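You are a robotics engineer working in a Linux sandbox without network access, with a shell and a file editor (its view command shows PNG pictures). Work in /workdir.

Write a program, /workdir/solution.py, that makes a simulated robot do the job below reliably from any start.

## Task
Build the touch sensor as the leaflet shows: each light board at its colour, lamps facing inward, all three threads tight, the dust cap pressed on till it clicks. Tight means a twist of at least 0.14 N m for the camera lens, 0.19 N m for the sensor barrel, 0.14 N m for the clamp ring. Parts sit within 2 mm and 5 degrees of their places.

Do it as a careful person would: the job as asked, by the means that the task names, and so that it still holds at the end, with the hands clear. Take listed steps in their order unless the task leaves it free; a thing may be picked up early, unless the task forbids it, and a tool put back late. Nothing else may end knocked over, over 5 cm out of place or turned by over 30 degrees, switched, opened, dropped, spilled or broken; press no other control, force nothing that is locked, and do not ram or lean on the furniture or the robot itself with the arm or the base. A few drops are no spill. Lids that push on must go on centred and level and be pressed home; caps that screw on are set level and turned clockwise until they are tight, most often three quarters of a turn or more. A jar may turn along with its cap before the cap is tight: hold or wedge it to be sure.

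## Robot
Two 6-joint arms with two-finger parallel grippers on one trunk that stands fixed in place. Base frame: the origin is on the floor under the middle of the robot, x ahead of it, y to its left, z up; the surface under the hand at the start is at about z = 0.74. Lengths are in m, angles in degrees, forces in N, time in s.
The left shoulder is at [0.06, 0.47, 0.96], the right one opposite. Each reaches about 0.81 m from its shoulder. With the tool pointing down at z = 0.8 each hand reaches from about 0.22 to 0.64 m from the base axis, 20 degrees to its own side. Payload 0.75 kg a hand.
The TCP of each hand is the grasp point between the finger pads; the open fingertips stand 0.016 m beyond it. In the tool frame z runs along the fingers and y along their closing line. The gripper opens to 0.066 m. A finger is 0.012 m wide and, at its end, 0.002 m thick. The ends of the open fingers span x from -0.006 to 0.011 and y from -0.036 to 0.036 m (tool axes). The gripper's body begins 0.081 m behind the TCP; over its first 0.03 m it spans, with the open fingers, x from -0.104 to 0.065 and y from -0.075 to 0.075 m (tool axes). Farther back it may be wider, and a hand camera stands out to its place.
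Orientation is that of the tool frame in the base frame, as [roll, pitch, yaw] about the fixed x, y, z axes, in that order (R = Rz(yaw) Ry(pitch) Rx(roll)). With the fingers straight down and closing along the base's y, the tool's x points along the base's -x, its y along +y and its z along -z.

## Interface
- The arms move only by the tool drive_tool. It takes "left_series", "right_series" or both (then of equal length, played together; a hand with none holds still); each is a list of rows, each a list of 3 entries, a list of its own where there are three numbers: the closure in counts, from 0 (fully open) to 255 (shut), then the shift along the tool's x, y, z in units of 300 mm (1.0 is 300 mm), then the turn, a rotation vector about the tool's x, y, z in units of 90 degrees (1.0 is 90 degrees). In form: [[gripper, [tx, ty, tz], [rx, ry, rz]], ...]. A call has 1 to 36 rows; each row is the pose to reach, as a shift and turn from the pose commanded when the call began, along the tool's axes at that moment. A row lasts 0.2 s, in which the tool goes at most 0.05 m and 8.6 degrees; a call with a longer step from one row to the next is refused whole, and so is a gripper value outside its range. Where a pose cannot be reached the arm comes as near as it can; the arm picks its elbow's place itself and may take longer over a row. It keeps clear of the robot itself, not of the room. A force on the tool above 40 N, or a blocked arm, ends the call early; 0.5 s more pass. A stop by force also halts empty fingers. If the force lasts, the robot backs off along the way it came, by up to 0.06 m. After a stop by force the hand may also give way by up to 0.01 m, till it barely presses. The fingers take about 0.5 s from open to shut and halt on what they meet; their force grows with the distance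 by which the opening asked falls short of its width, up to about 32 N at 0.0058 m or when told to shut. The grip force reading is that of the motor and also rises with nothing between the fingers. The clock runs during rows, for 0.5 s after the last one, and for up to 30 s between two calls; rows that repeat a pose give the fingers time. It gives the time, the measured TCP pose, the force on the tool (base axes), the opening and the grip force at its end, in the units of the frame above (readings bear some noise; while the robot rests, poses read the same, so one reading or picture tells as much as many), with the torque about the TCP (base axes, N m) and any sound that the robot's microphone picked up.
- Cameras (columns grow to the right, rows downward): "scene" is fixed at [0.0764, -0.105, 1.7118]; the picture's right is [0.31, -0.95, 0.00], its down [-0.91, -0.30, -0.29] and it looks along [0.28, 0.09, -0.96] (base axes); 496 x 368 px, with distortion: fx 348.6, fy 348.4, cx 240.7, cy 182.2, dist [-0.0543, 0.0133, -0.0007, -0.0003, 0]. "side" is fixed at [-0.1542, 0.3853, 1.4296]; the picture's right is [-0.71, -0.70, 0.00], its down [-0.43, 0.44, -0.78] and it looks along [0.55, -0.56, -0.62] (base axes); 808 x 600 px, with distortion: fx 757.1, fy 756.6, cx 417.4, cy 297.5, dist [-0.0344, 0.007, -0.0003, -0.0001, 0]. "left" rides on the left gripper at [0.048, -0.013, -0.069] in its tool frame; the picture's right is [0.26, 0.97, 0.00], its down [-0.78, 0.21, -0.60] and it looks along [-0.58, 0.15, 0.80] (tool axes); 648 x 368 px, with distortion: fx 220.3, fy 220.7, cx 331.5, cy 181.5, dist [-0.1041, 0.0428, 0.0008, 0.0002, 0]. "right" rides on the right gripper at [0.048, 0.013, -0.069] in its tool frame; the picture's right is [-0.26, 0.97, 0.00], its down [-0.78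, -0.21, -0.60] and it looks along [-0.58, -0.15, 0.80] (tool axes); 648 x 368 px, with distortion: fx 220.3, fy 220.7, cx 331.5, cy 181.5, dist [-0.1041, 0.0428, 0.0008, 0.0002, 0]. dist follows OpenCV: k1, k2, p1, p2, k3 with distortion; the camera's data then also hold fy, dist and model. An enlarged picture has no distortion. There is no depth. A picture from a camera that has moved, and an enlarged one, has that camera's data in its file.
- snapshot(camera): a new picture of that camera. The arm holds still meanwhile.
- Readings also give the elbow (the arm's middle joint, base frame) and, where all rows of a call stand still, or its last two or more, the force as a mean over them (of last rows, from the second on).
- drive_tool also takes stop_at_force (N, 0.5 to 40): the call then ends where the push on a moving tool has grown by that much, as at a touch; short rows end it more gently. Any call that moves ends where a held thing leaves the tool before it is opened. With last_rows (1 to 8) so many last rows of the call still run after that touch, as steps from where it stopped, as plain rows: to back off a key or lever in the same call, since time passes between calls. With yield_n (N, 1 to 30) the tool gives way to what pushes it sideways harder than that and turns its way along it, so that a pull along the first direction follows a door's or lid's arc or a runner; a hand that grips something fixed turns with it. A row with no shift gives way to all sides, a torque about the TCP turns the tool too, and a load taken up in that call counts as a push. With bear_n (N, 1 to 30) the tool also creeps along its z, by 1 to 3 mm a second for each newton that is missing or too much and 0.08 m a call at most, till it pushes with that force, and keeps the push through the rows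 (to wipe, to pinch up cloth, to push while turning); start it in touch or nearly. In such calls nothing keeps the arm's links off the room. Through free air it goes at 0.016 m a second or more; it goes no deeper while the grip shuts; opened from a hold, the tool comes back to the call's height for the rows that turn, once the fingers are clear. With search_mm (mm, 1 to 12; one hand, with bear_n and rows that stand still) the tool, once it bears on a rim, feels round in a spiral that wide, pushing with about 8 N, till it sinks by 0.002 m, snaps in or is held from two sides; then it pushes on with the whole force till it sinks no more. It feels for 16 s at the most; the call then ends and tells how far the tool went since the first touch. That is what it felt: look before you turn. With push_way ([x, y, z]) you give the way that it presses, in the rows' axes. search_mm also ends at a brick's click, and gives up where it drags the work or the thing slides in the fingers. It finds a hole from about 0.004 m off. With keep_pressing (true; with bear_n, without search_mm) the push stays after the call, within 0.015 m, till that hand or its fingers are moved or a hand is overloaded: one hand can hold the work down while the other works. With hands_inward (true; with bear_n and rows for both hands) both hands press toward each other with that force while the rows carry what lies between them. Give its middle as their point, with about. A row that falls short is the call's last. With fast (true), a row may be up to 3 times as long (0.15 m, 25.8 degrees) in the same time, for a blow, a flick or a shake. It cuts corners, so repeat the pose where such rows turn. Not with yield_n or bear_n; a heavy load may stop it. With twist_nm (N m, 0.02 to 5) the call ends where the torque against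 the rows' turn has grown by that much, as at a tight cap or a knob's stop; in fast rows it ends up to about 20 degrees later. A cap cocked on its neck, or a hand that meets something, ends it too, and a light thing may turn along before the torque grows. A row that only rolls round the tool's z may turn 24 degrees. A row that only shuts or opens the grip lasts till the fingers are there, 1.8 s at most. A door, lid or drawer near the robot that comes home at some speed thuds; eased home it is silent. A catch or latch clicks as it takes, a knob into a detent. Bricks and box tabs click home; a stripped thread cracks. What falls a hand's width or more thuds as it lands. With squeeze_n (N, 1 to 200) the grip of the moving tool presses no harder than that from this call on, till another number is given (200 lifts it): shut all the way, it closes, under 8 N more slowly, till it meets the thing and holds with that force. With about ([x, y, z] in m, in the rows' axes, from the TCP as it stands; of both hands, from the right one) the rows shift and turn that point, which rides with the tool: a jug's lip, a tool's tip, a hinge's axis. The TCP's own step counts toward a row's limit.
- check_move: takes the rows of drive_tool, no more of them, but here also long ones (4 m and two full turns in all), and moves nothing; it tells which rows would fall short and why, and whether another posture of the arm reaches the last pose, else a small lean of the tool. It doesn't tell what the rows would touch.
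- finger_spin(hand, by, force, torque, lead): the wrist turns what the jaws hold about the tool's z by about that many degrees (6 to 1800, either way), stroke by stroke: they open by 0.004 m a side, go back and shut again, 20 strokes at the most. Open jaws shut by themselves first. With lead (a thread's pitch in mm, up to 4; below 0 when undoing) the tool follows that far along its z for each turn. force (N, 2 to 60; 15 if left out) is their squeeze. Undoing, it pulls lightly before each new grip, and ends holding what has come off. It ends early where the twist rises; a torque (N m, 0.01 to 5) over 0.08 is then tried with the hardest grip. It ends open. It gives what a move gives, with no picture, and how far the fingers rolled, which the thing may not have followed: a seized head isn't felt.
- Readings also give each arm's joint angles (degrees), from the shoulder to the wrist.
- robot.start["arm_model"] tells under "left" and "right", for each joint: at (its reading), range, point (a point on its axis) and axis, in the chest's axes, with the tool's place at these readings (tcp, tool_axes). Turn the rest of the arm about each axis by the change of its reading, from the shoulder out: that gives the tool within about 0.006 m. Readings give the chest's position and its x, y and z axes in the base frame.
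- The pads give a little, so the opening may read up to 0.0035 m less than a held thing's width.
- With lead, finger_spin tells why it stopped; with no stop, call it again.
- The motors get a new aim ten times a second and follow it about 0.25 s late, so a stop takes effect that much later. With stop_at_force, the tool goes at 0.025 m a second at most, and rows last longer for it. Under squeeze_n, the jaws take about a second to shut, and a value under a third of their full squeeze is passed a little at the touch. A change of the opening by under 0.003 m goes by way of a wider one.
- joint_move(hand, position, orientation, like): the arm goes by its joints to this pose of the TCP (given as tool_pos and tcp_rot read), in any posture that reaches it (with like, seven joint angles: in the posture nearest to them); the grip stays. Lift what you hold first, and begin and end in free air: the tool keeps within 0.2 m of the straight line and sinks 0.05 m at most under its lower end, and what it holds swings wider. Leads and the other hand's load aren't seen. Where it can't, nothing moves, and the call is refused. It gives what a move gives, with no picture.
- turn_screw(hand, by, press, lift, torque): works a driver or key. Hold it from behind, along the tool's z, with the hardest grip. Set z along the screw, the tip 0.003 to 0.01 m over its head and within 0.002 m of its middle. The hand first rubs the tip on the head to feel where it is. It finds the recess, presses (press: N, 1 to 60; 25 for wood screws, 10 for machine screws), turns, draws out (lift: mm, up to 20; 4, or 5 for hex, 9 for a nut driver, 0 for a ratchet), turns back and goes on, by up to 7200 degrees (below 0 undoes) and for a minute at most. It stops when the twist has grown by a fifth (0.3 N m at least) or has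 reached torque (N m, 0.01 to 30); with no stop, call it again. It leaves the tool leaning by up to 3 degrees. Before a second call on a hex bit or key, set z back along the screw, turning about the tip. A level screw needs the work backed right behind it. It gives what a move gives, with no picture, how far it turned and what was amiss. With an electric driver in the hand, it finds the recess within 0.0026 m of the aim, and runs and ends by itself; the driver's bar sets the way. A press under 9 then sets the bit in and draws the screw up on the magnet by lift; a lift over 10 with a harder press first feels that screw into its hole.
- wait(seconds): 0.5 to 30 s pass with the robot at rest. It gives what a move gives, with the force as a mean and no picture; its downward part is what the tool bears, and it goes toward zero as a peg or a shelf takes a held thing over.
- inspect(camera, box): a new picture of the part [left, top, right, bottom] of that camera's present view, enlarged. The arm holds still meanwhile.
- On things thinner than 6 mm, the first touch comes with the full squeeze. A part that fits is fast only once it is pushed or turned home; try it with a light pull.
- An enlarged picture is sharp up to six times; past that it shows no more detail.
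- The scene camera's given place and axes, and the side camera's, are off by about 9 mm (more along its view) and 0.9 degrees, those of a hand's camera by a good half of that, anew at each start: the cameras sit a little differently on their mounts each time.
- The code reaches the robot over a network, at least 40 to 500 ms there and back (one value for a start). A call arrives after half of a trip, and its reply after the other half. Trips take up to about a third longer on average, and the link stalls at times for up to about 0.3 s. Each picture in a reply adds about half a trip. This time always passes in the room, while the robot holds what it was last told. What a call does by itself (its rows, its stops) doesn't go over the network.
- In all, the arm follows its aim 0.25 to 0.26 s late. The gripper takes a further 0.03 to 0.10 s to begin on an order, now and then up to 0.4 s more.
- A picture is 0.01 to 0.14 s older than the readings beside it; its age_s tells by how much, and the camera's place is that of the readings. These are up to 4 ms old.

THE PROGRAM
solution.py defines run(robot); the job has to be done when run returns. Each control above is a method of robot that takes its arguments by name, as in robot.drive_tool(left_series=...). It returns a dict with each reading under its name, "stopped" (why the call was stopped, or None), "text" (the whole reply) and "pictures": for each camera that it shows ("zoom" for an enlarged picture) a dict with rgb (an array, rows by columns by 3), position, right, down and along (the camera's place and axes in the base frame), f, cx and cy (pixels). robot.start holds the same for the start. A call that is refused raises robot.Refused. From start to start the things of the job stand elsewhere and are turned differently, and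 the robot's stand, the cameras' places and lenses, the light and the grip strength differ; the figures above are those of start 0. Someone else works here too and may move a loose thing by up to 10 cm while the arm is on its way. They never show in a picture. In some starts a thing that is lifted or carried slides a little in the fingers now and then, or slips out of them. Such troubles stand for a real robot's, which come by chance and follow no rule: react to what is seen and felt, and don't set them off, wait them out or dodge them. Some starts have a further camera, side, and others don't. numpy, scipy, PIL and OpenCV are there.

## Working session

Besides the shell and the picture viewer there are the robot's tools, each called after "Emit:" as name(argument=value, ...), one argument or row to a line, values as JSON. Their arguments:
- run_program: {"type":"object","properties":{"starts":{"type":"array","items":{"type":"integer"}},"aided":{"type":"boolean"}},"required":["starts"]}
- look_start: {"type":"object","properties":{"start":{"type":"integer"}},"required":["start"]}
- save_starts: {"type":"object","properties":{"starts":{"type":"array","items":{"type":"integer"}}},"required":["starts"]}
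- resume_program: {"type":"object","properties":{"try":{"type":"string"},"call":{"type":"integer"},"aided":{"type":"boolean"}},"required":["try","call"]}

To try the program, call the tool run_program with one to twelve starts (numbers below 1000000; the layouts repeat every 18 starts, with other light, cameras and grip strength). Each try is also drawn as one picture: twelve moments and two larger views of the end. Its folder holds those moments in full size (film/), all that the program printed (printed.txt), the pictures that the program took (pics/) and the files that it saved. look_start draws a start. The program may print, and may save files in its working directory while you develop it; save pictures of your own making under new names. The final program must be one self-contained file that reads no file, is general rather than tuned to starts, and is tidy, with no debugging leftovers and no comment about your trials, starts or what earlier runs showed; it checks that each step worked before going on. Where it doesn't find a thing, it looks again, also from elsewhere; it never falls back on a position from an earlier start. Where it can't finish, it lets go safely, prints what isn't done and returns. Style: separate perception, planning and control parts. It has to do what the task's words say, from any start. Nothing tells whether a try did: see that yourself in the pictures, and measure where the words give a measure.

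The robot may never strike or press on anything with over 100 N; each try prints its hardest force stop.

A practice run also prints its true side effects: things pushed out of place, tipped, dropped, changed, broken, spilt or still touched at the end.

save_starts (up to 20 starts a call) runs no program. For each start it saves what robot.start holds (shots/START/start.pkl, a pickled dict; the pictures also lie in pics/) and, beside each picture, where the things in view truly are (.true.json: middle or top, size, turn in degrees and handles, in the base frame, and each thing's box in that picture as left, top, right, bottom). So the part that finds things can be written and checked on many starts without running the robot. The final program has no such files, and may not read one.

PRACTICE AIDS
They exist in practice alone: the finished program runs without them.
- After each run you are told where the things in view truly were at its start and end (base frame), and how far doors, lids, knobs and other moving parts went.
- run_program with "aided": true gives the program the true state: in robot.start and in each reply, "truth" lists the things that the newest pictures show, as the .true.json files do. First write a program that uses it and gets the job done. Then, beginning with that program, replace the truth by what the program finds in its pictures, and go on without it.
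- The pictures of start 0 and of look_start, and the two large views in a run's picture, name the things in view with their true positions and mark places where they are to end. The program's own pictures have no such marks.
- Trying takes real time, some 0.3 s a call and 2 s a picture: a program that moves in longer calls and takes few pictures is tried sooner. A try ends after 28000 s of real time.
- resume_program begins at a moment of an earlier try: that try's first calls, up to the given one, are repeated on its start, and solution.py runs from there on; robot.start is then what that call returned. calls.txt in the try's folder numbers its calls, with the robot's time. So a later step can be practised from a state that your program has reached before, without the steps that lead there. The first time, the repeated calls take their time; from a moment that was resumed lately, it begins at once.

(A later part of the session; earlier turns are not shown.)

```bash
cd /workdir; cat src/e_parts.py src/h_planning.py
```

```text
# ======================================================================
# The parts, their places and the ways to hold them
# ======================================================================
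LEANS = np.arange(-45, 56, 5) * DEG
FULL_OPENING = 66 * MM
FINGER_GAP = 5 * MM


def shortfall(value, least, enough):
    """A cost that is nil where the value is enough and 1 at the least that will do."""
    return np.maximum((enough - value) / (enough - least), 0) ** 2


def finger_pose(azimuth, lean, low, ahead):
    """The hand's pose with its lowest corner at that height and its tips that far ahead (mm)."""
    return frame((level(azimuth) * ahead + UP * (low + 5 * abs(np.sin(lean)))) * MM, leaning(azimuth, lean))


def lean_cost(lean):
    return (lean / (45 * DEG)) ** 2 + 0.5 * (lean < 0)


@dataclass
class Hold:
    """Ways to hold a part across one width, and the gap by which each finger opens to let go.

    Each way is the hand's pose in the part's frame, how far the part is left to sink, and a cost.
    A cramped hold has a finger close to another part when it lets go.
    """
    width: float
    gap: float
    ways: list
    cramped: bool = False

    def opening(self, gap=None):
        return min(self.width + 2 * (gap or self.gap), FULL_OPENING)


def plain_hold(width, deep, shallow, drop=0.0):
    """Ways to hold a part low down or, where its neighbours are in the way, higher up."""
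    ways = [(finger_pose(0, lean, low, 3.5 * np.clip(lean / (25 * DEG), -1, 1)), sink * MM, cost + lean_cost(lean))
            for low, sink, cost in ((deep, drop, 0), (shallow, 0, 2)) for lean in LEANS]
    return Hold(width * MM, FINGER_GAP, ways)


def board_hold(azimuths, width, side, lows, gap, cramped):
    """Ways to hold a board by two sides of that breadth, high enough to pass the diffuser ring."""
    along, up = np.meshgrid(np.arange(0.25, side, 0.5) - side / 2, np.arange(15.25, 29, 0.5))
    ways = []
    for azimuth, lean, low, ahead in itertools.product(np.array(azimuths) * DEG, LEANS, lows, (-2, 0, 2, 3.5, 5)):
        pose = finger_pose(azimuth, lean, low, ahead)
        x, _, z = apply(inverse(pose), (along[..., None] * level(azimuth) + up[..., None] * UP) * MM).T / MM
        covered = 0.25 * np.sum((z < 0) & (np.abs(x) < 4.95 - 0.2 * z))
        cost = lean_cost(lean) + shortfall(covered, 2.2 * side ** 0.7 + 2, 5 * side ** 0.7 + 7) * 2
        ways += [(pose, drop * MM, cost + (drop / 4) ** 2) for drop in (0, 2, 3, 4) if cost < 6]
    return Hold(width * MM, gap * MM, ways, cramped)


@dataclass
class Thread:
    """A thread: the twist that makes it tight, and the squeezes to run it down, tighten it and try it."""
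    torque: float
    running_squeeze: float
    final_squeeze: float
    proof_squeeze: float
    turning: float = 3 * 360 * DEG


@dataclass(eq=False)
class Part:
    """A part: its shape, the room it takes (mm), its holds and its seat.

    Its foot enters at the height of the mouth and comes to rest, until it is screwed or pressed
    home, at the height of the rest. It looks the same from so many sides, or from all with none.
    It is let go with a lean toward its x, and counts as upright up to the most tilt. One that is
    not guided has nothing on its seat to centre it. The most swing (degrees) is how far it is
    sought from where it was between the fingers.
    """
    name: str
    shape: Shape
    bulk: list
    holds: list
    seat: np.ndarray
    rest: float
    mouth: float
    sides: int = 0
    thread: Thread = None
    colour: str = None
    lean: float = 0.0
    most_tilt: float = 4 * DEG
    guided: bool = True
    clear: bool = False
    most_swing: int = 8

    def blocks(self, pose):
        return [Block(pose, np.array(half) * MM, radius * MM, top * MM) for *half, radius, top in self.bulk]

    @property
    def height(self):
        return max(top for *_, top in self.bulk) * MM

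    @property
    def radius(self):
        return max(np.hypot(x, y) + radius for x, y, radius, _ in self.bulk) * MM

    def seated_at(self, height):
        return shifted(self.seat, UP * (height - self.seat[2, 3]))

    def turns(self, pose):
        """The poses in which the part looks the same as in this one."""
        count = self.sides or 36
        return np.array([pose @ yawed(2 * np.pi * i / count) for i in range(count)])

    def turned_like(self, pose, other):
        """Of the poses in which the part looks the same, the one that is nearest to the other."""
        spin = heading(pose[:3, :3].T @ other[:3, 0])
        return pose @ yawed(spin - wrapped(spin, 2 * np.pi / self.sides) if self.sides else spin)


def round_part(name, shape, bulk, hold, heights, **more):
    seat, rest, mouth = np.array(heights) * MM
    return Part(name, shape, [(0, 0, *step) for step in bulk], [hold], frame(UP * seat), rest, mouth, **more)


BOARD_HOLDS = [board_hold((0, 180), 16, 3, (20, 22, 23.5, 25), 3, cramped=False),
               board_hold((90, -90), 3.1, 16, (25.2,), 2, cramped=True)]
BOARDS = {colour: Part(colour + " light board", BOARD, [(1.6, 8, 0, 29)], BOARD_HOLDS,
                       yawed(yaw) @ frame(np.array([SLOT_RADIUS, 0, 18.3]) * MM), 18.3 * MM, BOSS_TOP * MM,
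                       sides=1, colour=colour, lean=1.6 * DEG, most_tilt=2 * DEG)
          for colour, yaw in SLOT_YAWS.items()}
CAMERA_MODULE = Part("camera module", MODULE, [(8.9, 8.9, 0, 17.7), (0, 0, 4.7, 22.1)], [plain_hold(17.8, 11, 13)],
                     frame(UP * 18 * MM), 18 * MM, BOSS_TOP * MM, sides=4)
DIFFUSER_RING = round_part("diffuser ring", DIFFUSER, [(13, 12)], plain_hold(26, 4, 8), (35.9, 35.9, 48.2))
SENSOR_BARREL = round_part("sensor barrel", BARREL, [(28.5, 36), (26, 42)], plain_hold(57, 18, 26),
                           (16.2, 19, BOSS_TOP), thread=Thread(0.19, 8, 10, 24))
DUST_CAP = round_part("dust cap", CAP, [(22, 17.4)], plain_hold(44, 7, 11), (70.4, 71.6, 80))
PARTS = [
    CAMERA_MODULE,
    round_part("camera lens", LENS, [(8.2, 12)], plain_hold(16.2, 3.2, 6), (36.2, 38.2, 40.1),
               thread=Thread(0.14, 14, 200, 200)),
    DIFFUSER_RING,
    *BOARDS.values(),
    SENSOR_BARREL,
    round_part("clear window", WINDOW, [(23, 12)], plain_hold(46, 6, 8.5, 2.5), (51.7, 51.7, 58.2),
               clear=True, most_swing=16),
    round_part("gel dome", DOME, [(22.4, 3.1), (17.9, 14), (13, 18.6)], plain_hold(35.8, 4.8, 7), (63.8, 63.8, 67),
               guided=False),
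    round_part("clamp ring", CLAMP, [(29.6, 18)], plain_hold(59, 6, 11), (52.4, 55, 58.2),
               thread=Thread(0.14, 8, 10, 24)),
    DUST_CAP,
]
BASE_BULK = [(0, 0, 48, 51.5, 0, 8), (0, 0, 0, 0, 28.1, 16), (0, 0, 0, 0, 25, BOSS_TOP),
             *((x, y, 0, 0, 4, 11) for x in (-40, 40) for y in (-44, 44))]
BASE_BLOCKS = [Block(frame(np.array([x, y, 0]) * MM), np.array(half) * MM, radius * MM, top * MM)
               for x, y, *half, radius, top in BASE_BULK]


@dataclass
class Load:
    """A part in a hand: its pose in the hand's frame, the plan for it and where it came from."""
    part: Part
    held: np.ndarray
    transfer: "Transfer"
    origin: np.ndarray
# ======================================================================
# Planning
# ======================================================================
NO_WAY = 40
TRAVEL_ROOM = 14 * MM
OVER_LOOSE_PARTS = max(part.height for part in PARTS) + 5 * MM
STUDY_VIEWS = [(0, 10, 120, 0), (-55, 8, 80, 10), (-45, 30, 70, 15), (0, 35, 70, 20),
               (50, 28, 70, 15), (60, 5, 80, 0), (0, -10, 90, -5), (10, 18, 60, 20)]


def hand_balls(width, camera_side):
    """Rows (centre, radius, wanted clearance) of balls that cover the hand."""
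    balls = []
    for side, back in itertools.product((1, -1), (0, 2, 4, 6.5, 9, 12, 16, 22, 30, 42, 58)):
        corners = np.array(finger_corners(width, side, back))
        points = [*corners, corners[:2].mean(axis=0), corners[2:].mean(axis=0)]
        balls += [(*point, 0, 2.5 + back / 10) for point in points]
    balls += [(x, y, -112, 16, 12) for x in (-12, 5) for y in (-60, -30, 0, 30, 60)]
    balls += [(x, side * (width / MM / 2 + 14), -82, 16, 10) for x in (-16, 10) for side in (1, -1)]
    balls += [(52, 13 * camera_side, -99, 14, 12), (-88, -14, -128, 24, 12), (-88, 14, -128, 24, 12),
              (-50, 0, -135, 22, 12), (0, 0, -145, 42, 15), (0, 0, -200, 42, 15)]
    return np.array(balls) * MM


class Reach:
    """Judges and chooses poses of one hand among obstacles."""

    def __init__(self, model, obstacles):
        self.model = model
        self.obstacles = obstacles

    def strain(self, angles, most=1.0):
        """The cost of coming near a joint's end, a straight elbow or a straight wrist."""
        chain = self.model.chain
        room = np.minimum(angles - chain.limits[:, 0], chain.limits[:, 1] - angles) / DEG
        elbow = (angles[:, 2] - chain.rest[2] + chain.rest_bends[2]) / DEG
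        costs = shortfall(np.c_[room, elbow, angles[:, 4] / DEG],
                          np.array([3, 1, 3, 25, 3, 5, 32, 14]), np.array([10, 5, 10, 90, 15, 15, 56, 40]))
        return costs @ [1, 1, 1, 1, 1, 1, 4, 2] + NO_WAY * (costs.max(axis=1) > most)

    def reaches(self, pose):
        """Tells whether the hand can get to a pose, with more strain than a plan would allow."""
        return self.strain(self.model.postures(pose[None]), 1.5)[0] < NO_WAY

    def clearance(self, poses, balls):
        """How far each ball of the hand is from the nearest obstacle, for each pose."""
        points = np.einsum("nij,mj->nmi", poses[:, :3, :3], balls[:, :3]) + poses[:, None, :3, 3]
        low, high = points.min(axis=(0, 1)), points.max(axis=(0, 1))
        clear = points[..., 2]
        for obstacle in self.obstacles:
            if obstacle.distance((low + high) / 2) < norm(high - low) / 2 + 0.06:
                clear = np.minimum(clear, obstacle.distance(points))
        return clear - balls[:, 3]

    def balls(self, *widths):
        return np.unique(np.vstack([hand_balls(width, np.sign(self.model.mount()[1, 3])) for width in widths]), axis=0)

    def cost(self, poses, *widths):
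        """The cost of each pose, with the fingers at these openings."""
        flat, balls = np.reshape(poses, (-1, 4, 4)), self.balls(*widths)
        cost = self.strain(self.model.postures(flat))
        possible = cost < NO_WAY
        if possible.any():
            cost[possible] += 3 * shortfall(self.clearance(flat[possible], balls) / balls[:, 4], 0.15, 1).max(axis=1)
        return cost.reshape(np.shape(poses)[:-2])

    def raised(self, pose, height):
        """The pose at that height or above, drawn in toward the shoulder till the elbow is well bent."""
        pose = shifted(pose, UP * max(height - pose[2, 3], 0))
        wrist = apply(pose @ inverse(FINGERTIPS), -UP * WRIST_LENGTH) - self.model.shoulder
        spare = norm(wrist[:2]) - np.sqrt(max((0.93 * sum(self.model.chain.links)) ** 2 - wrist[2] ** 2, 0.01))
        return shifted(pose, -max(spare, 0) * level(heading(wrist)))

    def route(self, start, goal, width, load=None):
        """Joint angles that lead up from a pose, across as low as is safe, and down to the goal."""
        balls = self.balls(width)
        if load:
            corners = np.vstack([block.corners(0) for block in load.part.blocks(load.held)])
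            balls = np.r_[balls, np.c_[corners, np.zeros((len(corners), 2))]]
        for height in np.arange(0.04, 0.3, 0.012):
            ends = self.model.postures(np.array([self.raised(start, height), self.raised(goal, height), goal]))
            poses = np.array([self.model.hand(angles) for angles in np.linspace(ends[0], ends[1], 25)])
            lowest = min(apply(pose, balls[:, :3])[:, 2].min() for pose in poses)
            if lowest > OVER_LOOSE_PARTS and self.clearance(poses, balls).min() > TRAVEL_ROOM:
                break
        return [ends[0], ends[1], self.model.solve(goal, ends[2])]

    def viewpoint(self, target, swing, lean, height, steeper):
        """A free pose from which the hand's camera sees a point; angles in degrees, height in mm."""
        azimuth = heading(target - self.model.shoulder) + swing * DEG
        pose = frame(axes=leaning(azimuth, lean * DEG))
        camera = pose @ self.model.mount()
        dip = np.arctan2(-camera[2, 2], norm(camera[:2, 2])) + steeper * DEG
        position = target - level(azimuth) * (height * MM + camera[2, 3] - target[2]) / np.tan(dip) - camera[:3, 3]
        for rise in np.arange(0, 0.1, 0.01):
            view = self.raised(shifted(pose, np.r_[position[:2], 0]), height * MM + rise)
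            if self.clearance(view[None], self.balls(FULL_OPENING)).min() > TRAVEL_ROOM + 2 * self.model.doubt:
                break
        return view


@dataclass
class Transfer:
    """How one hand is to take a part and put it down: its grip, and its poses at both ends."""
    side: str
    hold: Hold
    grip: np.ndarray
    drop: float
    pick: np.ndarray
    place: np.ndarray
    cost: float


def best_transfer(reaches, part, start, failed=()):
    """The cheapest way to take a part to its seat with one hand, shunning the picks that failed."""
    goal = part.seated_at(part.rest)
    options = []
    for (side, reach), hold in itertools.product(reaches.items(), part.holds):
        grips, drops, costs = map(np.array, zip(*hold.ways))
        picks, places = (part.turns(pose) @ grips[:, None] for pose in (start, goal))
        places[..., 2, 3] += drops[:, None]
        at_pick = reach.cost(picks, hold.width, hold.opening(FINGER_GAP))
        at_place = reach.cost(places, hold.width, hold.opening())
        if part.thread:
            at_place = np.max([np.roll(at_place, step, axis=1) for step in range(4)], axis=0)
        for cost, poses in ((at_pick, picks), (at_place, places)):
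            cost += 0.1 * np.abs(reach.model.postures(poses.reshape(-1, 4, 4))[:, 3]).reshape(cost.shape)
        for pose in failed:
            at_pick += np.exp(-4 * (3 - np.einsum("gtij,ij->gt", picks[..., :3, :3], pose[:3, :3])))
        totals = costs + at_pick.min(axis=1) + at_place.min(axis=1)
        best = totals.argmin()
        options.append(Transfer(side, hold, grips[best], drops[best], picks[best, at_pick[best].argmin()],
                                places[best, at_place[best].argmin()], totals[best]))
    return min(options, key=lambda option: option.cost)


@dataclass
class Turning:
    """How one hand is to turn a part on the base's axis: its grip, and the angle it can sweep from there."""
    side: str
    grip: np.ndarray
    sweep: float
    cost: float


def best_turning(reaches, part, in_use):
    """The grip, if any, that allows long clockwise strokes with little lean; the side in use is preferred."""
    hold, angles = part.holds[0], np.arange(0, -720, -5) * DEG
    options = []
    for (side, reach), (grip, _, cost) in itertools.product(reaches.items(), hold.ways):
        grips = np.array([yawed(angle) @ grip for angle in angles])
        runs, count = ndimage.label(reach.cost(part.seat @ grips, hold.width, hold.opening()) < 2.5)
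        if count:
            run = np.flatnonzero(runs == np.bincount(runs)[1:].argmax() + 1)
            sweep = angles[run[0]] - angles[run[-1]]
            total = cost + 200 * DEG / (sweep + DEG) + 0.3 * (side != in_use)
            options.append(Turning(side, grips[run[0]], sweep, total))
    return min(options, key=lambda option: option.cost, default=None)


def best_press(reaches, point):
    """The side and the pose in which shut fingers can best press down on a point."""
    leans = LEANS[LEANS >= 0]
    poses = np.array([[shifted(finger_pose(azimuth, lean, 0, 4 * min(lean / (10 * DEG), 1)), point)
                       for azimuth in np.arange(0, 360, 10) * DEG] for lean in leans])
    options = []
    for side, reach in reaches.items():
        twisted = np.abs(reach.model.postures(poses.reshape(-1, 4, 4))[:, [3, 5]]).sum(axis=1)
        costs = (reach.cost(poses, 0) + lean_cost(leans)[:, None]).ravel() + 0.3 * twisted
        options.append((costs.min(), side, poses.reshape(-1, 4, 4)[costs.argmin()]))
    return min(options, key=lambda option: option[0])[1:]


def best_nudge(reaches, part, tipped):
    """The side, and the poses from and to which one open finger can best push a tipped part back upright."""
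    top = apply(tipped, UP * part.height)
    strokes, costs = [], []
    for slant, side, lean in itertools.product(np.arange(-60, 61, 10) * DEG, (1, -1), LEANS):
        way = heading(top) + slant
        beside = finger_pose(way + side * 90 * DEG, lean, (part.rest + part.height / 2) / MM, 0)
        goal = shifted(beside, level(way) * (part.radius - FULL_OPENING / 2))
        strokes.append([shifted(goal, level(way) * (norm(top[:2]) + FINGER_GAP)), goal])
        costs.append(lean_cost(lean) + (slant / (30 * DEG)) ** 2)
    totals = {side: costs + reach.cost(strokes, FULL_OPENING).max(axis=1) for side, reach in reaches.items()}
    side = min(totals, key=lambda side: totals[side].min())
    return side, *strokes[totals[side].argmin()]
```

```bash
cd /workdir; cat src/f_bench.py
```

```text
# ======================================================================
# Perception: what stands where (from here on, poses are in the frame of the sensor's base)
# ======================================================================
SURE_SCORE = 1.6


def on_base(pose):
    return norm(pose[:2, 3]) < 30 * MM


def mishaps(part, pose):
    """Poses in which a round part may lie instead: cocked on a rim, or tipped with the module that bears it."""
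    axes = [level(azimuth) for azimuth in np.arange(0, 360, 30) * DEG]
    poses = [nudged(pose, np.r_[UP * part.radius, axis] * 8 * DEG) for axis in axes[::2] if not part.sides]
    if part is DIFFUSER_RING:
        foot = CAMERA_MODULE.seat
        poses += [nudged(foot, np.r_[UP * 10 * MM, axis] * tilt * DEG) @ inverse(foot) @ pose
                  for axis in axes for tilt in (12, 23)]
    return poses


def shows_board(view, pose, blockers, colour):
    """Tells whether the picture has a board's colour where a board in that pose would show."""
    points = apply(pose, BOARD_SKIN)
    pixels = view.pixels(points)
    pixels = pixels[view.holds(pixels) & ~hidden(points, placed(BOARD.solids, pose) + blockers)]
    return len(pixels) > 4 and tinge(tints_of(np.maximum(sample(view.rgb, pixels[None])[0], 0) + 4), colour) > 0.2


class Bench:
    """The places of the base, the rack, the parts and everything else on the table."""

    def __init__(self):
        self.to_robot = None
        self.rack = None
        self.clutter = None
        self.places = {}
        self.misses = []

    def forget_loose_things(self):
        self.rack = self.clutter = None
        self.places = {part: pose for part, pose in self.places.items() if on_base(pose)}

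    def missed(self, part):
        """Note that a part is not where it was thought to be."""
        self.misses.append((part, self.places.pop(part)[:3, 3]))

    def take_in(self, overview):
        """Fill in, from an overview, what has no place yet."""
        if self.to_robot is None:
            score, pose = overview.candidates(BASE, 2)[0]
            if score < SURE_SCORE:
                return
            self.to_robot = overview.base_facing(pose)
        self.find_boards(overview)
        self.find_others(overview)
        if self.clutter is None:
            known = [block.within(self.to_robot) for block in self.blocks()]
            self.clutter = Relief(overview.clutter(known), self.to_robot)

    def find_boards(self, overview):
        score, pose = overview.candidates(RACK, 2)[0]
        if score > SURE_SCORE:
            rack = overview.rack_facing(pose)
            self.rack = inverse(self.to_robot) @ rack
            for colour, place in overview.boards(rack).items():
                self.places.setdefault(BOARDS[colour], inverse(self.to_robot) @ place)

    def find_others(self, overview):
        offers = []
        for part in PARTS:
            if part not in self.places and part.shape in FACES:
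                for score, pose in overview.candidates(part.shape, part.sides):
                    pose = inverse(self.to_robot) @ pose
                    misses = sum(other is part and norm(at - pose[:3, 3]) < 10 * MM for other, at in self.misses)
                    offers.append((score - 0.1 * misses, part, pose))
        for score, part, pose in sorted(offers, key=lambda offer: -offer[0]):
            room = min(block.distance(pose[:3, 3]) for block in self.blocks())
            if score > SURE_SCORE and part not in self.places and room > part.radius / 2:
                self.places[part] = pose
                print("  found", part.name, "%.2f" % score, f1(pose[:3, 3] / MM))  #D

    def blocks(self, without=None):
        blocks = list(BASE_BLOCKS)
        if self.rack is not None:
            blocks.append(Block(self.rack, np.array([20, 68]) * MM, 0, 17 * MM))
        return blocks + [block for part, pose in self.places.items() if part is not without
                         for block in part.blocks(pose)]

    def obstacles(self, without=None):
        return self.blocks(without) + ([self.clutter] if self.clutter else [])

    def solids(self, near, without):
        """The solids around a point that may hide a shape from a hand's camera."""
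        things = [(BASE, BASE, np.eye(4)), (RACK, RACK, self.rack)]
        things += [(part, part.shape, pose) for part, pose in self.places.items()]
        return [solid for thing, shape, pose in things
                if thing is not without and pose is not None and norm((pose[:3, 3] - near)[:2]) < 0.14
                for solid in placed(shape.solids, pose)]


class Eye:
    """Measures things with the camera of one hand."""

    def __init__(self, hand, bench):
        self.hand = hand
        self.bench = bench

    @property
    def model(self):
        return self.hand.model

    def blockers(self, without, load=None):
        in_hand = finger_shape(self.hand.width).solids + (placed(load.part.shape.solids, load.held) if load else [])
        camera = self.model.camera(self.hand.angles)
        return (placed(in_hand, inverse(self.model.mount()))
                + placed(self.bench.solids(camera[:3, 3], without), inverse(camera)))

    def study_base(self, load=None):
        """Find the base and let the arm's model learn from it; tells whether it was found."""
        base = Estimate(np.eye(4), spread(0.6 * MM, 0.3 * DEG))
        rough = self.model.expected(self.hand.angles, base)
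        view, angles = self.hand.look(rough.position, 0.06 + 2 * rough.doubt)
        guess, blockers = self.model.expected(angles, base), self.blockers(BASE, load)
        fit = search(view, BASE, guess.pose, guess.covariance, blockers)[0]
        fit = refine(view, BASE, fit.pose, spread(10 * MM, 3 * DEG), blockers, (3, 2))
        found = fit.support > 0.6 and fit.count > 60
        trace(self, "base", fit, guess.pose, BASE, blockers)  #D
        if found:
            self.model.learn(angles, fit)
        return found

    def study_fingers(self):
        """Find the empty fingers and let the arm's model learn how its camera is mounted."""
        guess = self.model.expected(None, Estimate(np.eye(4), spread(0.5 * MM, 0.3 * DEG)))
        view, _ = self.hand.look(guess.position, 0.05)
        shape = finger_shape(self.hand.width)
        fit = search(view, shape, guess.pose, guess.covariance)[0]
        fit = refine(view, shape, fit.pose, spread(3 * MM, 1 * DEG), (), (3, 2))
        trace(self, "fingers", fit, guess.pose, shape, ())  #D
        if fit.support > 0.5:
            self.model.learn(None, fit)
        return fit.support > 0.5

    def fit_part(self, part, estimate, turns, in_hand, others=(), colour=None):
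        """A part's pose in the base's or the hand's frame, near the estimate or the others; None if it isn't seen."""
        rough = self.model.expected(None if in_hand else self.hand.angles, estimate)
        stray = max((norm(other.position - estimate.position) for other in others), default=0)
        ball = np.hypot(part.radius, part.height / 2) + 2.5 * rough.doubt + stray
        view, angles = self.hand.look(apply(rough.pose, UP * part.height / 2), ball)
        guess, *others = (self.model.expected(None if in_hand else angles, each) for each in (estimate, *others))
        camera = self.model.mount() if in_hand else self.model.camera(angles)
        blockers, turns = self.blockers(part), [camera[:3, :3].T @ turn for turn in turns]
        find = partial(search_clear if part.clear else search, view, part.shape, blockers=blockers)
        near = find(guess.pose, guess.covariance / 9, tries=2)[0]
        fits = find(guess.pose, guess.covariance, turns=turns)
        fits += [find(other.pose, other.covariance, tries=2)[0] for other in others]
        best = max(fits, key=lambda fit: fit.merit)
        fit = near if near.merit > best.merit - (0.05 if part.clear else 0.02) else best
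        trace(self, part.name + " held" * in_hand, fit, guess.pose, part.shape, self.blockers(part))  #D
        enough = 0.45 if on_base(estimate.pose) and not in_hand else 0.38
        seen = fit.support > enough and fit.count > 20 and (not colour or shows_board(view, fit.pose, blockers, colour))
        return camera @ fit.pose if seen else None

    def standing(self, part, pose, doubt):
        """The pose of a part that stands on the table or in the rack, about that near to the pose."""
        tilts, spin = ((2, 5), 2) if part.sides == 1 else ((0.4, 0.4), 5)
        covariance = spread(np.array([doubt, doubt, 0.8 * MM]), np.array([*tilts, spin]) * DEG, pose[:3, :3])
        turns = [UP * angle * DEG for angle in ((-8, 0, 8) if part.sides > 1 else (0,))]
        found = self.fit_part(part, Estimate(pose, covariance), turns, False)
        if found is None or part.sides == 1:
            return found
        return yawed(heading((found if part.sides else pose)[:3, 0]), found[:3, 3])

    def seated(self, part, pose):
        """The pose of a part that was left in this pose on the base."""
        estimate = Estimate(pose, spread(np.array([1, 1, 2]) * MM, np.array([2, 4, 2]) * DEG, pose[:3, :3]))
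        others = [Estimate(other, spread(0.8 * MM, 3 * DEG)) for other in mishaps(part, pose)]
        turns = [pose[:3, 1] * angle * DEG for angle in (-4, 0, 4)]
        return self.fit_part(part, estimate, turns, False, others, part.colour)

    def in_fingers(self, load):
        """The pose of a held part in the hand's frame; it may have slid or swung between the pads."""
        estimate = Estimate(load.held, spread(np.array([2, 0.4, 2]) * MM, np.array([1.5, 6, 1.5]) * DEG))
        swings = range(-load.part.most_swing, load.part.most_swing + 1, 8)
        return self.fit_part(load.part, estimate, [np.array([0, angle * DEG, 0]) for angle in swings], True)
```

```bash
cd /workdir; cat src/m_skills.py
```

```text
# ======================================================================
# Control: skills of one arm
# ======================================================================
PICK_SQUEEZE = 20
FIRST_TURN = 30 * DEG


class Trouble(Exception):
    """A step did not work; another try may."""


class Arm:
    """One arm with its hand, its camera and what it carries."""

    def __init__(self, robot, side, bench):
        self.hand = Hand(robot, side)
        self.eye = Eye(self.hand, bench)
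        self.bench = bench
        self.load = None
        outward = 1 if side == "left" else -1
        self.parking = frame((0.3, 0.6 * outward, 1.02), leaning(20 * DEG * outward, 0))
        self.lookouts = [frame((0.38, y * outward, 1.0), leaning(0, -15 * DEG)) for y in (0.1, 0.25)]

    def reach(self, without=None):
        return Reach(self.hand.model, self.bench.obstacles(without))

    def check_load(self):
        if self.load and self.hand.width < 0.55 * self.load.transfer.hold.width:
            part, self.load = self.load.part, None
            raise Trouble(f"the {part.name} is not in the fingers")

    def travel(self, goal):
        hand = self.hand
        for _ in range(3):
            if hand.usual_play is not None:
                hand.glide([shifted(hand.pose, UP * max(0.02, 0.1 - hand.pose[2, 3]))])
                hand.swing(hand.chain.pose(hand.angles - hand.usual_play.mean(axis=0)))
            width = hand.width if self.load else FULL_OPENING
            stopped = hand.sweep(self.reach().route(hand.pose, goal, width, self.load))
            print("  travel#%d" % hand.robot.n, hand.side, dm(difference(hand.pose, goal)), f1(hand.angles / DEG))  #D
            self.check_load()
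            if not stopped:
                return
        raise Trouble("the arm is stopped on its way: " + stopped)

    def wake(self):
        """Order the parked arm anew, since a stop of the other arm resets its orders too."""
        self.hand.swing(self.parking)

    def park(self):
        self.travel(self.hand.model.robot_pose @ self.parking @ FINGERTIPS)

    def overview(self, lookout):
        """The table as this hand's camera sees it from a pose in the robot's frame."""
        self.hand.swing(lookout)
        view = enlarged(self.hand.robot, self.hand.side)
        if self.hand.model:
            view.pose = self.bench.to_robot @ self.hand.model.camera(self.hand.angles)
        self.hand.swing(self.parking)
        return Overview([view])

    def calibrate(self):
        """Learn where the hand and its camera truly are, from views of the base and of the fingers."""
        hand = self.hand
        hand.model = ArmModel(hand.chain, hand.robot.start, inverse(self.bench.to_robot))
        sightings = 0
        for number, view in enumerate(STUDY_VIEWS * 2):
            pose = self.reach().viewpoint(UP * 15 * MM, *view)
            if number == 0:
                self.travel(pose)
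            else:
                hand.glide([pose])
            sightings += self.eye.study_base()
            if sightings == len(STUDY_VIEWS):
                break
        for width in (40 * MM, 20 * MM):
            hand.grip(width)
            self.eye.study_fingers()
        print(hand.side, "errors", f1(hand.model.errors / np.r_[[DEG] * 6, [MM] * 3, [DEG] * 3, [MM] * 3, [DEG] * 3]))  #D
        if sightings < 5:
            raise Trouble(f"the {hand.side} hand's camera does not make out the base")

    def locate(self, part):
        """Measure a loose part's pose from where the hand is, first roughly and then closely."""
        pose = self.bench.places[part]
        for doubt in (3 * MM + 0.012 * norm(pose[:2, 3]), 1 * MM):
            pose = self.eye.standing(part, pose, doubt)
            if pose is None:
                self.bench.missed(part)
                raise Trouble(f"the {part.name} is not where it was")
            self.bench.places[part] = pose
        return pose

    def reach_down(self, goal, rise):
        """Bring the open fingers down to a pose from that far above it."""
        self.hand.glide([shifted(goal, UP * 0.7 * rise), shifted(goal, UP * 4 * MM)], pace=6 * MM)
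        self.hand.line_up(shifted(goal, UP * 4 * MM))
        if self.hand.lower(goal) > 2 * MM:
            raise Trouble("the fingers are held up on their way down")

    def pick(self, part, transfer):
        hand, hold = self.hand, transfer.hold
        grip = inverse(self.bench.places[part]) @ transfer.pick
        rise = part.height - grip[2, 3] + 20 * MM
        hand.closure = 0
        self.travel(shifted(transfer.pick, UP * rise))
        place = self.bench.places[part] if on_base(self.bench.places[part]) else self.locate(part)
        hand.grip(hold.opening(FINGER_GAP))
        self.reach_down(place @ grip, rise)
        print("  at grip", dm(difference(inverse(place) @ hand.pose, grip)))  #D
        hand.grip(0, squeeze_n=PICK_SQUEEZE)
        print("  gripped %.1f" % (hand.width / MM), hand.reading[hand.side + "_gripper_force"])  #D
        if abs(hand.width - hold.width) > 1.5 * MM + 0.06 * hold.width:
            if on_base(place):
                self.bench.missed(part)
            raise Trouble(f"the fingers did not close on the {part.name}")
        held = inverse(hand.pose) @ place
        held[1, 3] -= apply(held, UP * grip[2, 3])[1]
        self.load = Load(part, held, transfer, self.bench.places.pop(part))
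        hand.glide([shifted(hand.pose, UP * 22 * MM)], pace=5 * MM)
        self.check_load()

    def holding_at(self, height, aside=np.zeros(3)):
        """The hand's pose that has the load over its seat, with its foot at that height."""
        load = self.load
        pose = load.part.turned_like(load.part.seated_at(height), load.transfer.place @ load.held)
        return pitched(shifted(pose, aside), load.part.lean) @ inverse(load.held)

    @property
    def load_pose(self):
        return self.hand.pose @ self.load.held

    def gauge_load(self):
        """Measure how the load lies in the fingers."""
        self.check_load()
        held = self.eye.in_fingers(self.load)
        if held is not None:
            self.load.held = held
        return held is not None

    def sink_to(self, heights, pace, aside):
        """Lower the load through these heights; tells whether it came near the last one."""
        self.hand.glide([self.holding_at(height, aside) for height in heights], pace=pace)
        self.check_load()
        print("   sunk#%d to %.1f" % (self.hand.robot.n, heights[-1] / MM), dm(difference(self.hand.pose @ self.load.held, self.holding_at(0) @ self.load.held)))  #D
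        return self.load_pose[2, 3] < heights[-1] + 4 * MM

    def enter(self, depth, aside):
        """Feed the load through its mouth and down to that depth; tells whether it got there upright."""
        hand, mouth = self.hand, self.load.part.mouth
        hand.line_up(self.holding_at(mouth + 4 * MM, aside))
        inside = max(mouth - 3.5 * MM, depth)
        print("   lined up#%d" % hand.robot.n, dm(difference(hand.pose, self.holding_at(mouth, aside))))  #D
        if hand.lower(self.holding_at(inside, aside)) > (mouth - inside) / 2:
            return False
        print("   inside#%d" % hand.robot.n, dm(difference(hand.pose, self.holding_at(inside))))  #D
        if self.load_pose[2, 3] > depth + 3 * MM:
            self.sink_to([depth + 1.5 * MM], 1.2 * MM, aside)
        if inside > depth and hand.lower(self.holding_at(depth)) > 2 * MM:
            return False
        if not self.load.part.guided:
            hand.line_up(self.holding_at(depth))
        self.gauge_load()
        print("   entered#%d" % hand.robot.n, dm(difference(hand.pose, self.holding_at(depth))))  #D
        return self.load_pose[2, 3] < depth + 3 * MM and tilt_of(self.load_pose) < self.load.part.lean + 4.5 * DEG

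    def insert(self):
        """Bring the load to its seat and lower it in, trying again where it meets a rim."""
        hand, part = self.hand, self.load.part
        outward = unit(part.seat[:3, 3] * [1, 1, 0])
        top = max(block.pose[2, 3] + block.top for block in self.bench.blocks() if on_base(block.pose))
        self.travel(self.holding_at(top + 20 * MM, outward * 2 * MM))
        hand.glide([self.holding_at(top + 10 * MM, outward * 2 * MM)], pace=5 * MM)
        self.eye.study_base(self.load)
        for attempt in range(10):
            if not self.gauge_load() and not self.gauge_load():
                raise Trouble(f"the {part.name} is not seen in the fingers")
            if not self.reach().reaches(self.holding_at(part.mouth)):
                raise Trouble(f"the {part.name} has swung too far in the fingers")
            aside = level(2.4 * attempt) * 0.7 * MM * (attempt > 1)
            past_others = (self.load_pose[2, 3] < top or top < part.mouth + 8 * MM
                           or self.sink_to([top + 4 * MM, top - 5 * MM], 3 * MM, aside + outward * 1.5 * MM))
            if (past_others and self.sink_to([part.mouth + 8 * MM, part.mouth + 4.5 * MM], 3 * MM, aside)
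                    and self.enter(part.rest + self.load.transfer.drop, aside)):
                return
            hand.glide([self.holding_at(max(self.load_pose[2, 3], part.mouth) + 10 * MM)], pace=3 * MM)
        raise Trouble(f"the {part.name} does not go into its place")

    def set_lean(self):
        """Give a board that is in its slot the slight outward lean from which it settles upright."""
        part = self.load.part
        for _ in range(3):
            miss = part.lean - rotation_vector((inverse(part.seat) @ self.load_pose)[:3, :3])[1]
            goal = pitched(self.load_pose, miss) @ inverse(self.load.held)
            print("   straighten", dm(difference(inverse(self.load.part.seat) @ self.load_pose, np.eye(4))))  #D
            if abs(miss) < 1.1 * DEG or not self.reach().reaches(goal):
                return
            self.hand.glide([goal], pace=1.2 * MM)
            if not self.gauge_load():
                return

    def withdraw(self, opening, gently=False):
        """Open the fingers and lift them over whatever they held."""
        hand = self.hand
        if hand.closure == 255:
            hand.relax()
            (hand.ease_open if gently else hand.grip)(opening)
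        near = [block for block in self.bench.blocks() if block.distance(hand.pose[:3, 3]) < 0.03]
        top = max((block.pose[2, 3] + block.top for block in near), default=0)
        hand.glide([shifted(hand.pose, UP * max(top + 18 * MM - hand.pose[2, 3], 5 * MM))], pace=5 * MM)
        hand.grip(FULL_OPENING)

    def let_go(self):
        load = self.load
        self.bench.places[load.part] = shifted(self.load_pose, -UP * load.transfer.drop * on_base(self.load_pose))
        self.load = None
        self.withdraw(load.transfer.hold.opening(), load.transfer.hold.cramped)

    def over_origin(self, height):
        return shifted(self.load.origin, UP * height) @ inverse(self.load.held)

    def put_back(self):
        """Free the hand: a load goes back to where it came from, which may be a slot."""
        hand = self.hand
        if self.load is None:
            self.withdraw(min(hand.width + 2 * FINGER_GAP, FULL_OPENING))
            return
        self.travel(self.over_origin(25 * MM))
        for _ in range(6):
            hand.glide([self.over_origin(18 * MM)], pace=3 * MM)
            self.gauge_load()
            hand.glide([self.over_origin(14 * MM)], pace=3 * MM)
            hand.line_up(self.over_origin(13 * MM))
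            if hand.lower(self.over_origin(5 * MM)) < 2 * MM and hand.lower(self.over_origin(0)) < 3 * MM:
                break
        print("   put back", dm(difference(self.load_pose, self.load.origin)))  #D
        self.let_go()

    def look_down(self, target, swing):
        self.travel(self.reach().viewpoint(target, swing, 5, target[2] / MM + 30, 15))

    def finds_seated(self, part, height, most_rise, swings):
        """Tells whether a part stands on its seat at that height; where it seems not to, two views must agree."""
        goal = part.turned_like(part.seated_at(height), self.bench.places[part])
        middle, verdicts = UP * part.height / 2, []
        for swing in swings:
            if swing is not None:
                self.look_down(UP * (height + part.height), swing)
            self.eye.study_base()
            pose = self.eye.seated(part, goal)
            if pose is not None:
                self.bench.places[part] = shifted(pose, UP * max(height - pose[2, 3], 0))
                print("  INSPECT", part.name, dm(difference(inverse(goal) @ pose, np.eye(4))), truth(self, part))  #D
                miss = apply(pose, middle) - apply(goal, middle)
                verdicts.append(norm(miss[:2]) < 2 * MM and abs(miss[2]) < most_rise and tilt_of(pose) < part.most_tilt)
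                if verdicts == [True] or verdicts.count(verdicts[-1]) == 2:
                    break
        if not verdicts:
            self.bench.missed(part)
        return verdicts[-1:] == [True]

    def start_thread(self):
        """Give the load its first clockwise turn, so that its thread takes."""
        pose = self.holding_at(self.load.part.rest - 1 * MM)
        self.hand.glide([yawed(-angle) @ pose for angle in np.linspace(0, FIRST_TURN, 11)[1:]], pace=12 * MM)
        self.check_load()

    def nudge(self, start, goal):
        """Come down with open fingers at the start, push sideways to the goal and go back."""
        above = shifted(start, UP * 25 * MM)
        self.travel(above)
        self.eye.study_base()
        self.reach_down(start, 25 * MM)
        self.hand.glide([goal], pace=1.5 * MM)
        print("   nudged", dm(difference(self.hand.pose, goal)))  #D
        self.hand.glide([start, above], pace=5 * MM)

    def press(self, pose):
        """Bear down with shut fingers at a pose in one steady push, and harder if nothing snaps."""
        hand = self.hand
        self.travel(shifted(pose, UP * 25 * MM))
        hand.grip(0, squeeze_n=PICK_SQUEEZE)
        self.reach_down(shifted(pose, UP * 5 * MM), 20 * MM)
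        touch = hand.model.solve(pose, hand.angles)
        for force in (10, 13):
            stopped = hand.push(touch, force, 8)
            print("   push", force, dm(difference(hand.pose, pose)), f1(hand.reading[hand.side + "_wrist_force"]), said(hand))  #D
            if stopped or hand.snaps:
                break
        hand.push(touch, 0, 10)
        hand.glide([shifted(pose, UP * 25 * MM)], pace=5 * MM)
        hand.grip(FULL_OPENING)


class Screwing:
    """Screws a part down in strokes. The grip is the clutch: it slips at a twist set by its squeeze."""

    FINAL_STROKE, RUN_UP = 45 * DEG, 6 * DEG
    PROOF_STEP, IDLE_STEPS, PROOF_STEPS = 1.5 * DEG, 3, 14

    def __init__(self, arm, part, turning):
        self.arm = arm
        self.hand = arm.hand
        self.part = part
        self.turning = turning
        self.angle = 0.0
        self.turned = FIRST_TURN

    @property
    def height(self):
        return np.interp(self.turned, [0, self.part.thread.turning], [self.part.rest, self.part.seat[2, 3]])

    def pose(self, angle, lift):
        return yawed(-angle, UP * (self.height + lift)) @ self.turning.grip

    def sweep_to(self, angle, lift):
        count = int(abs(angle - self.angle) / (4 * DEG)) + 1
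        self.hand.glide([self.pose(a, lift) for a in np.linspace(self.angle, angle, count + 1)[1:]], pace=27 * MM)
        self.angle = angle

    def go_back(self, by):
        """Bring the open fingers beside the part, that far before the end of the sweep."""
        hand, start = self.hand, max(self.turning.sweep - by, 0)
        if start != self.angle:
            self.sweep_to(start, 2.5 * MM)
        if norm(difference(self.pose(start, 0), hand.pose)[:2]) > 1.5 * MM:
            hand.line_up(self.pose(start, 2.5 * MM))
        if hand.lower(self.pose(start, 0)) > 1.5 * MM:
            raise Trouble(f"the fingers do not get down beside the {self.part.name}")
        print("   regrip", dm(difference(self.hand.pose, self.pose(start, 0))))  #D

    def check_grip(self):
        width = self.part.holds[0].width
        if abs(self.hand.width - width) > 3 * MM + 0.06 * width:
            raise Trouble(f"the fingers have lost the {self.part.name}")

    def grip(self, squeeze):
        self.hand.grip(0, squeeze_n=squeeze)
        self.check_grip()

    def release(self):
        self.check_grip()
        self.hand.relax()
        self.hand.grip(self.part.holds[0].opening())

    def stroke(self, by, squeeze):
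        """Go back open, grip, turn on by that much and open again."""
        self.go_back(by)
        self.grip(squeeze)
        self.turned += self.turning.sweep - self.angle
        self.sweep_to(self.turning.sweep, -1 * MM)
        print("   stroke#%d %.0f twist %.2f w %.1f" % (self.hand.robot.n, self.turned / DEG, self.hand.twist, self.hand.width / MM), dm(difference(self.hand.pose, self.pose(self.angle, 0))), said(self.hand))  #D
        self.release()

    def twists(self, count):
        """Wind the arm on in small steps and give the twist read after each."""
        for _ in range(count):
            self.hand.wind(self.PROOF_STEP)
            self.angle += self.PROOF_STEP
            print("   wound %.2f" % self.hand.twist, dm(difference(self.hand.pose, self.pose(self.angle, 0))))  #D
            yield self.hand.twist

    def is_tight(self):
        """Tells whether the part bears well over its twist; steps with open fingers show the joints' friction."""
        self.go_back(self.RUN_UP + (self.IDLE_STEPS + self.PROOF_STEPS) * self.PROOF_STEP)
        self.sweep_to(self.angle + self.RUN_UP, 0)
        friction = np.mean(list(self.twists(self.IDLE_STEPS)))
        self.grip(self.part.thread.proof_squeeze)
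        tight = any(twist - friction > 1.35 * self.part.thread.torque for twist in self.twists(self.PROOF_STEPS))
        print("   PROOF", self.part.name, tight, "friction %.2f" % friction, "twist %.2f" % self.hand.twist)  #D
        self.release()
        return tight

    def run(self):
        thread, hold = self.part.thread, self.part.holds[0]
        rise = self.part.height - self.turning.grip[2, 3] + 18 * MM
        self.angle = 0.0
        self.arm.travel(self.pose(0, rise))
        self.arm.eye.study_base()
        self.hand.grip(hold.opening())
        self.arm.reach_down(self.pose(0, 0), rise)
        while self.turned < thread.turning:
            self.stroke(thread.turning + self.FINAL_STROKE - self.turned, thread.running_squeeze)
        for _ in range(6):
            self.stroke(self.FINAL_STROKE, thread.final_squeeze)
            if self.is_tight():
                self.arm.withdraw(hold.opening())
                return
        raise Trouble(f"the {self.part.name} does not get tight")
```

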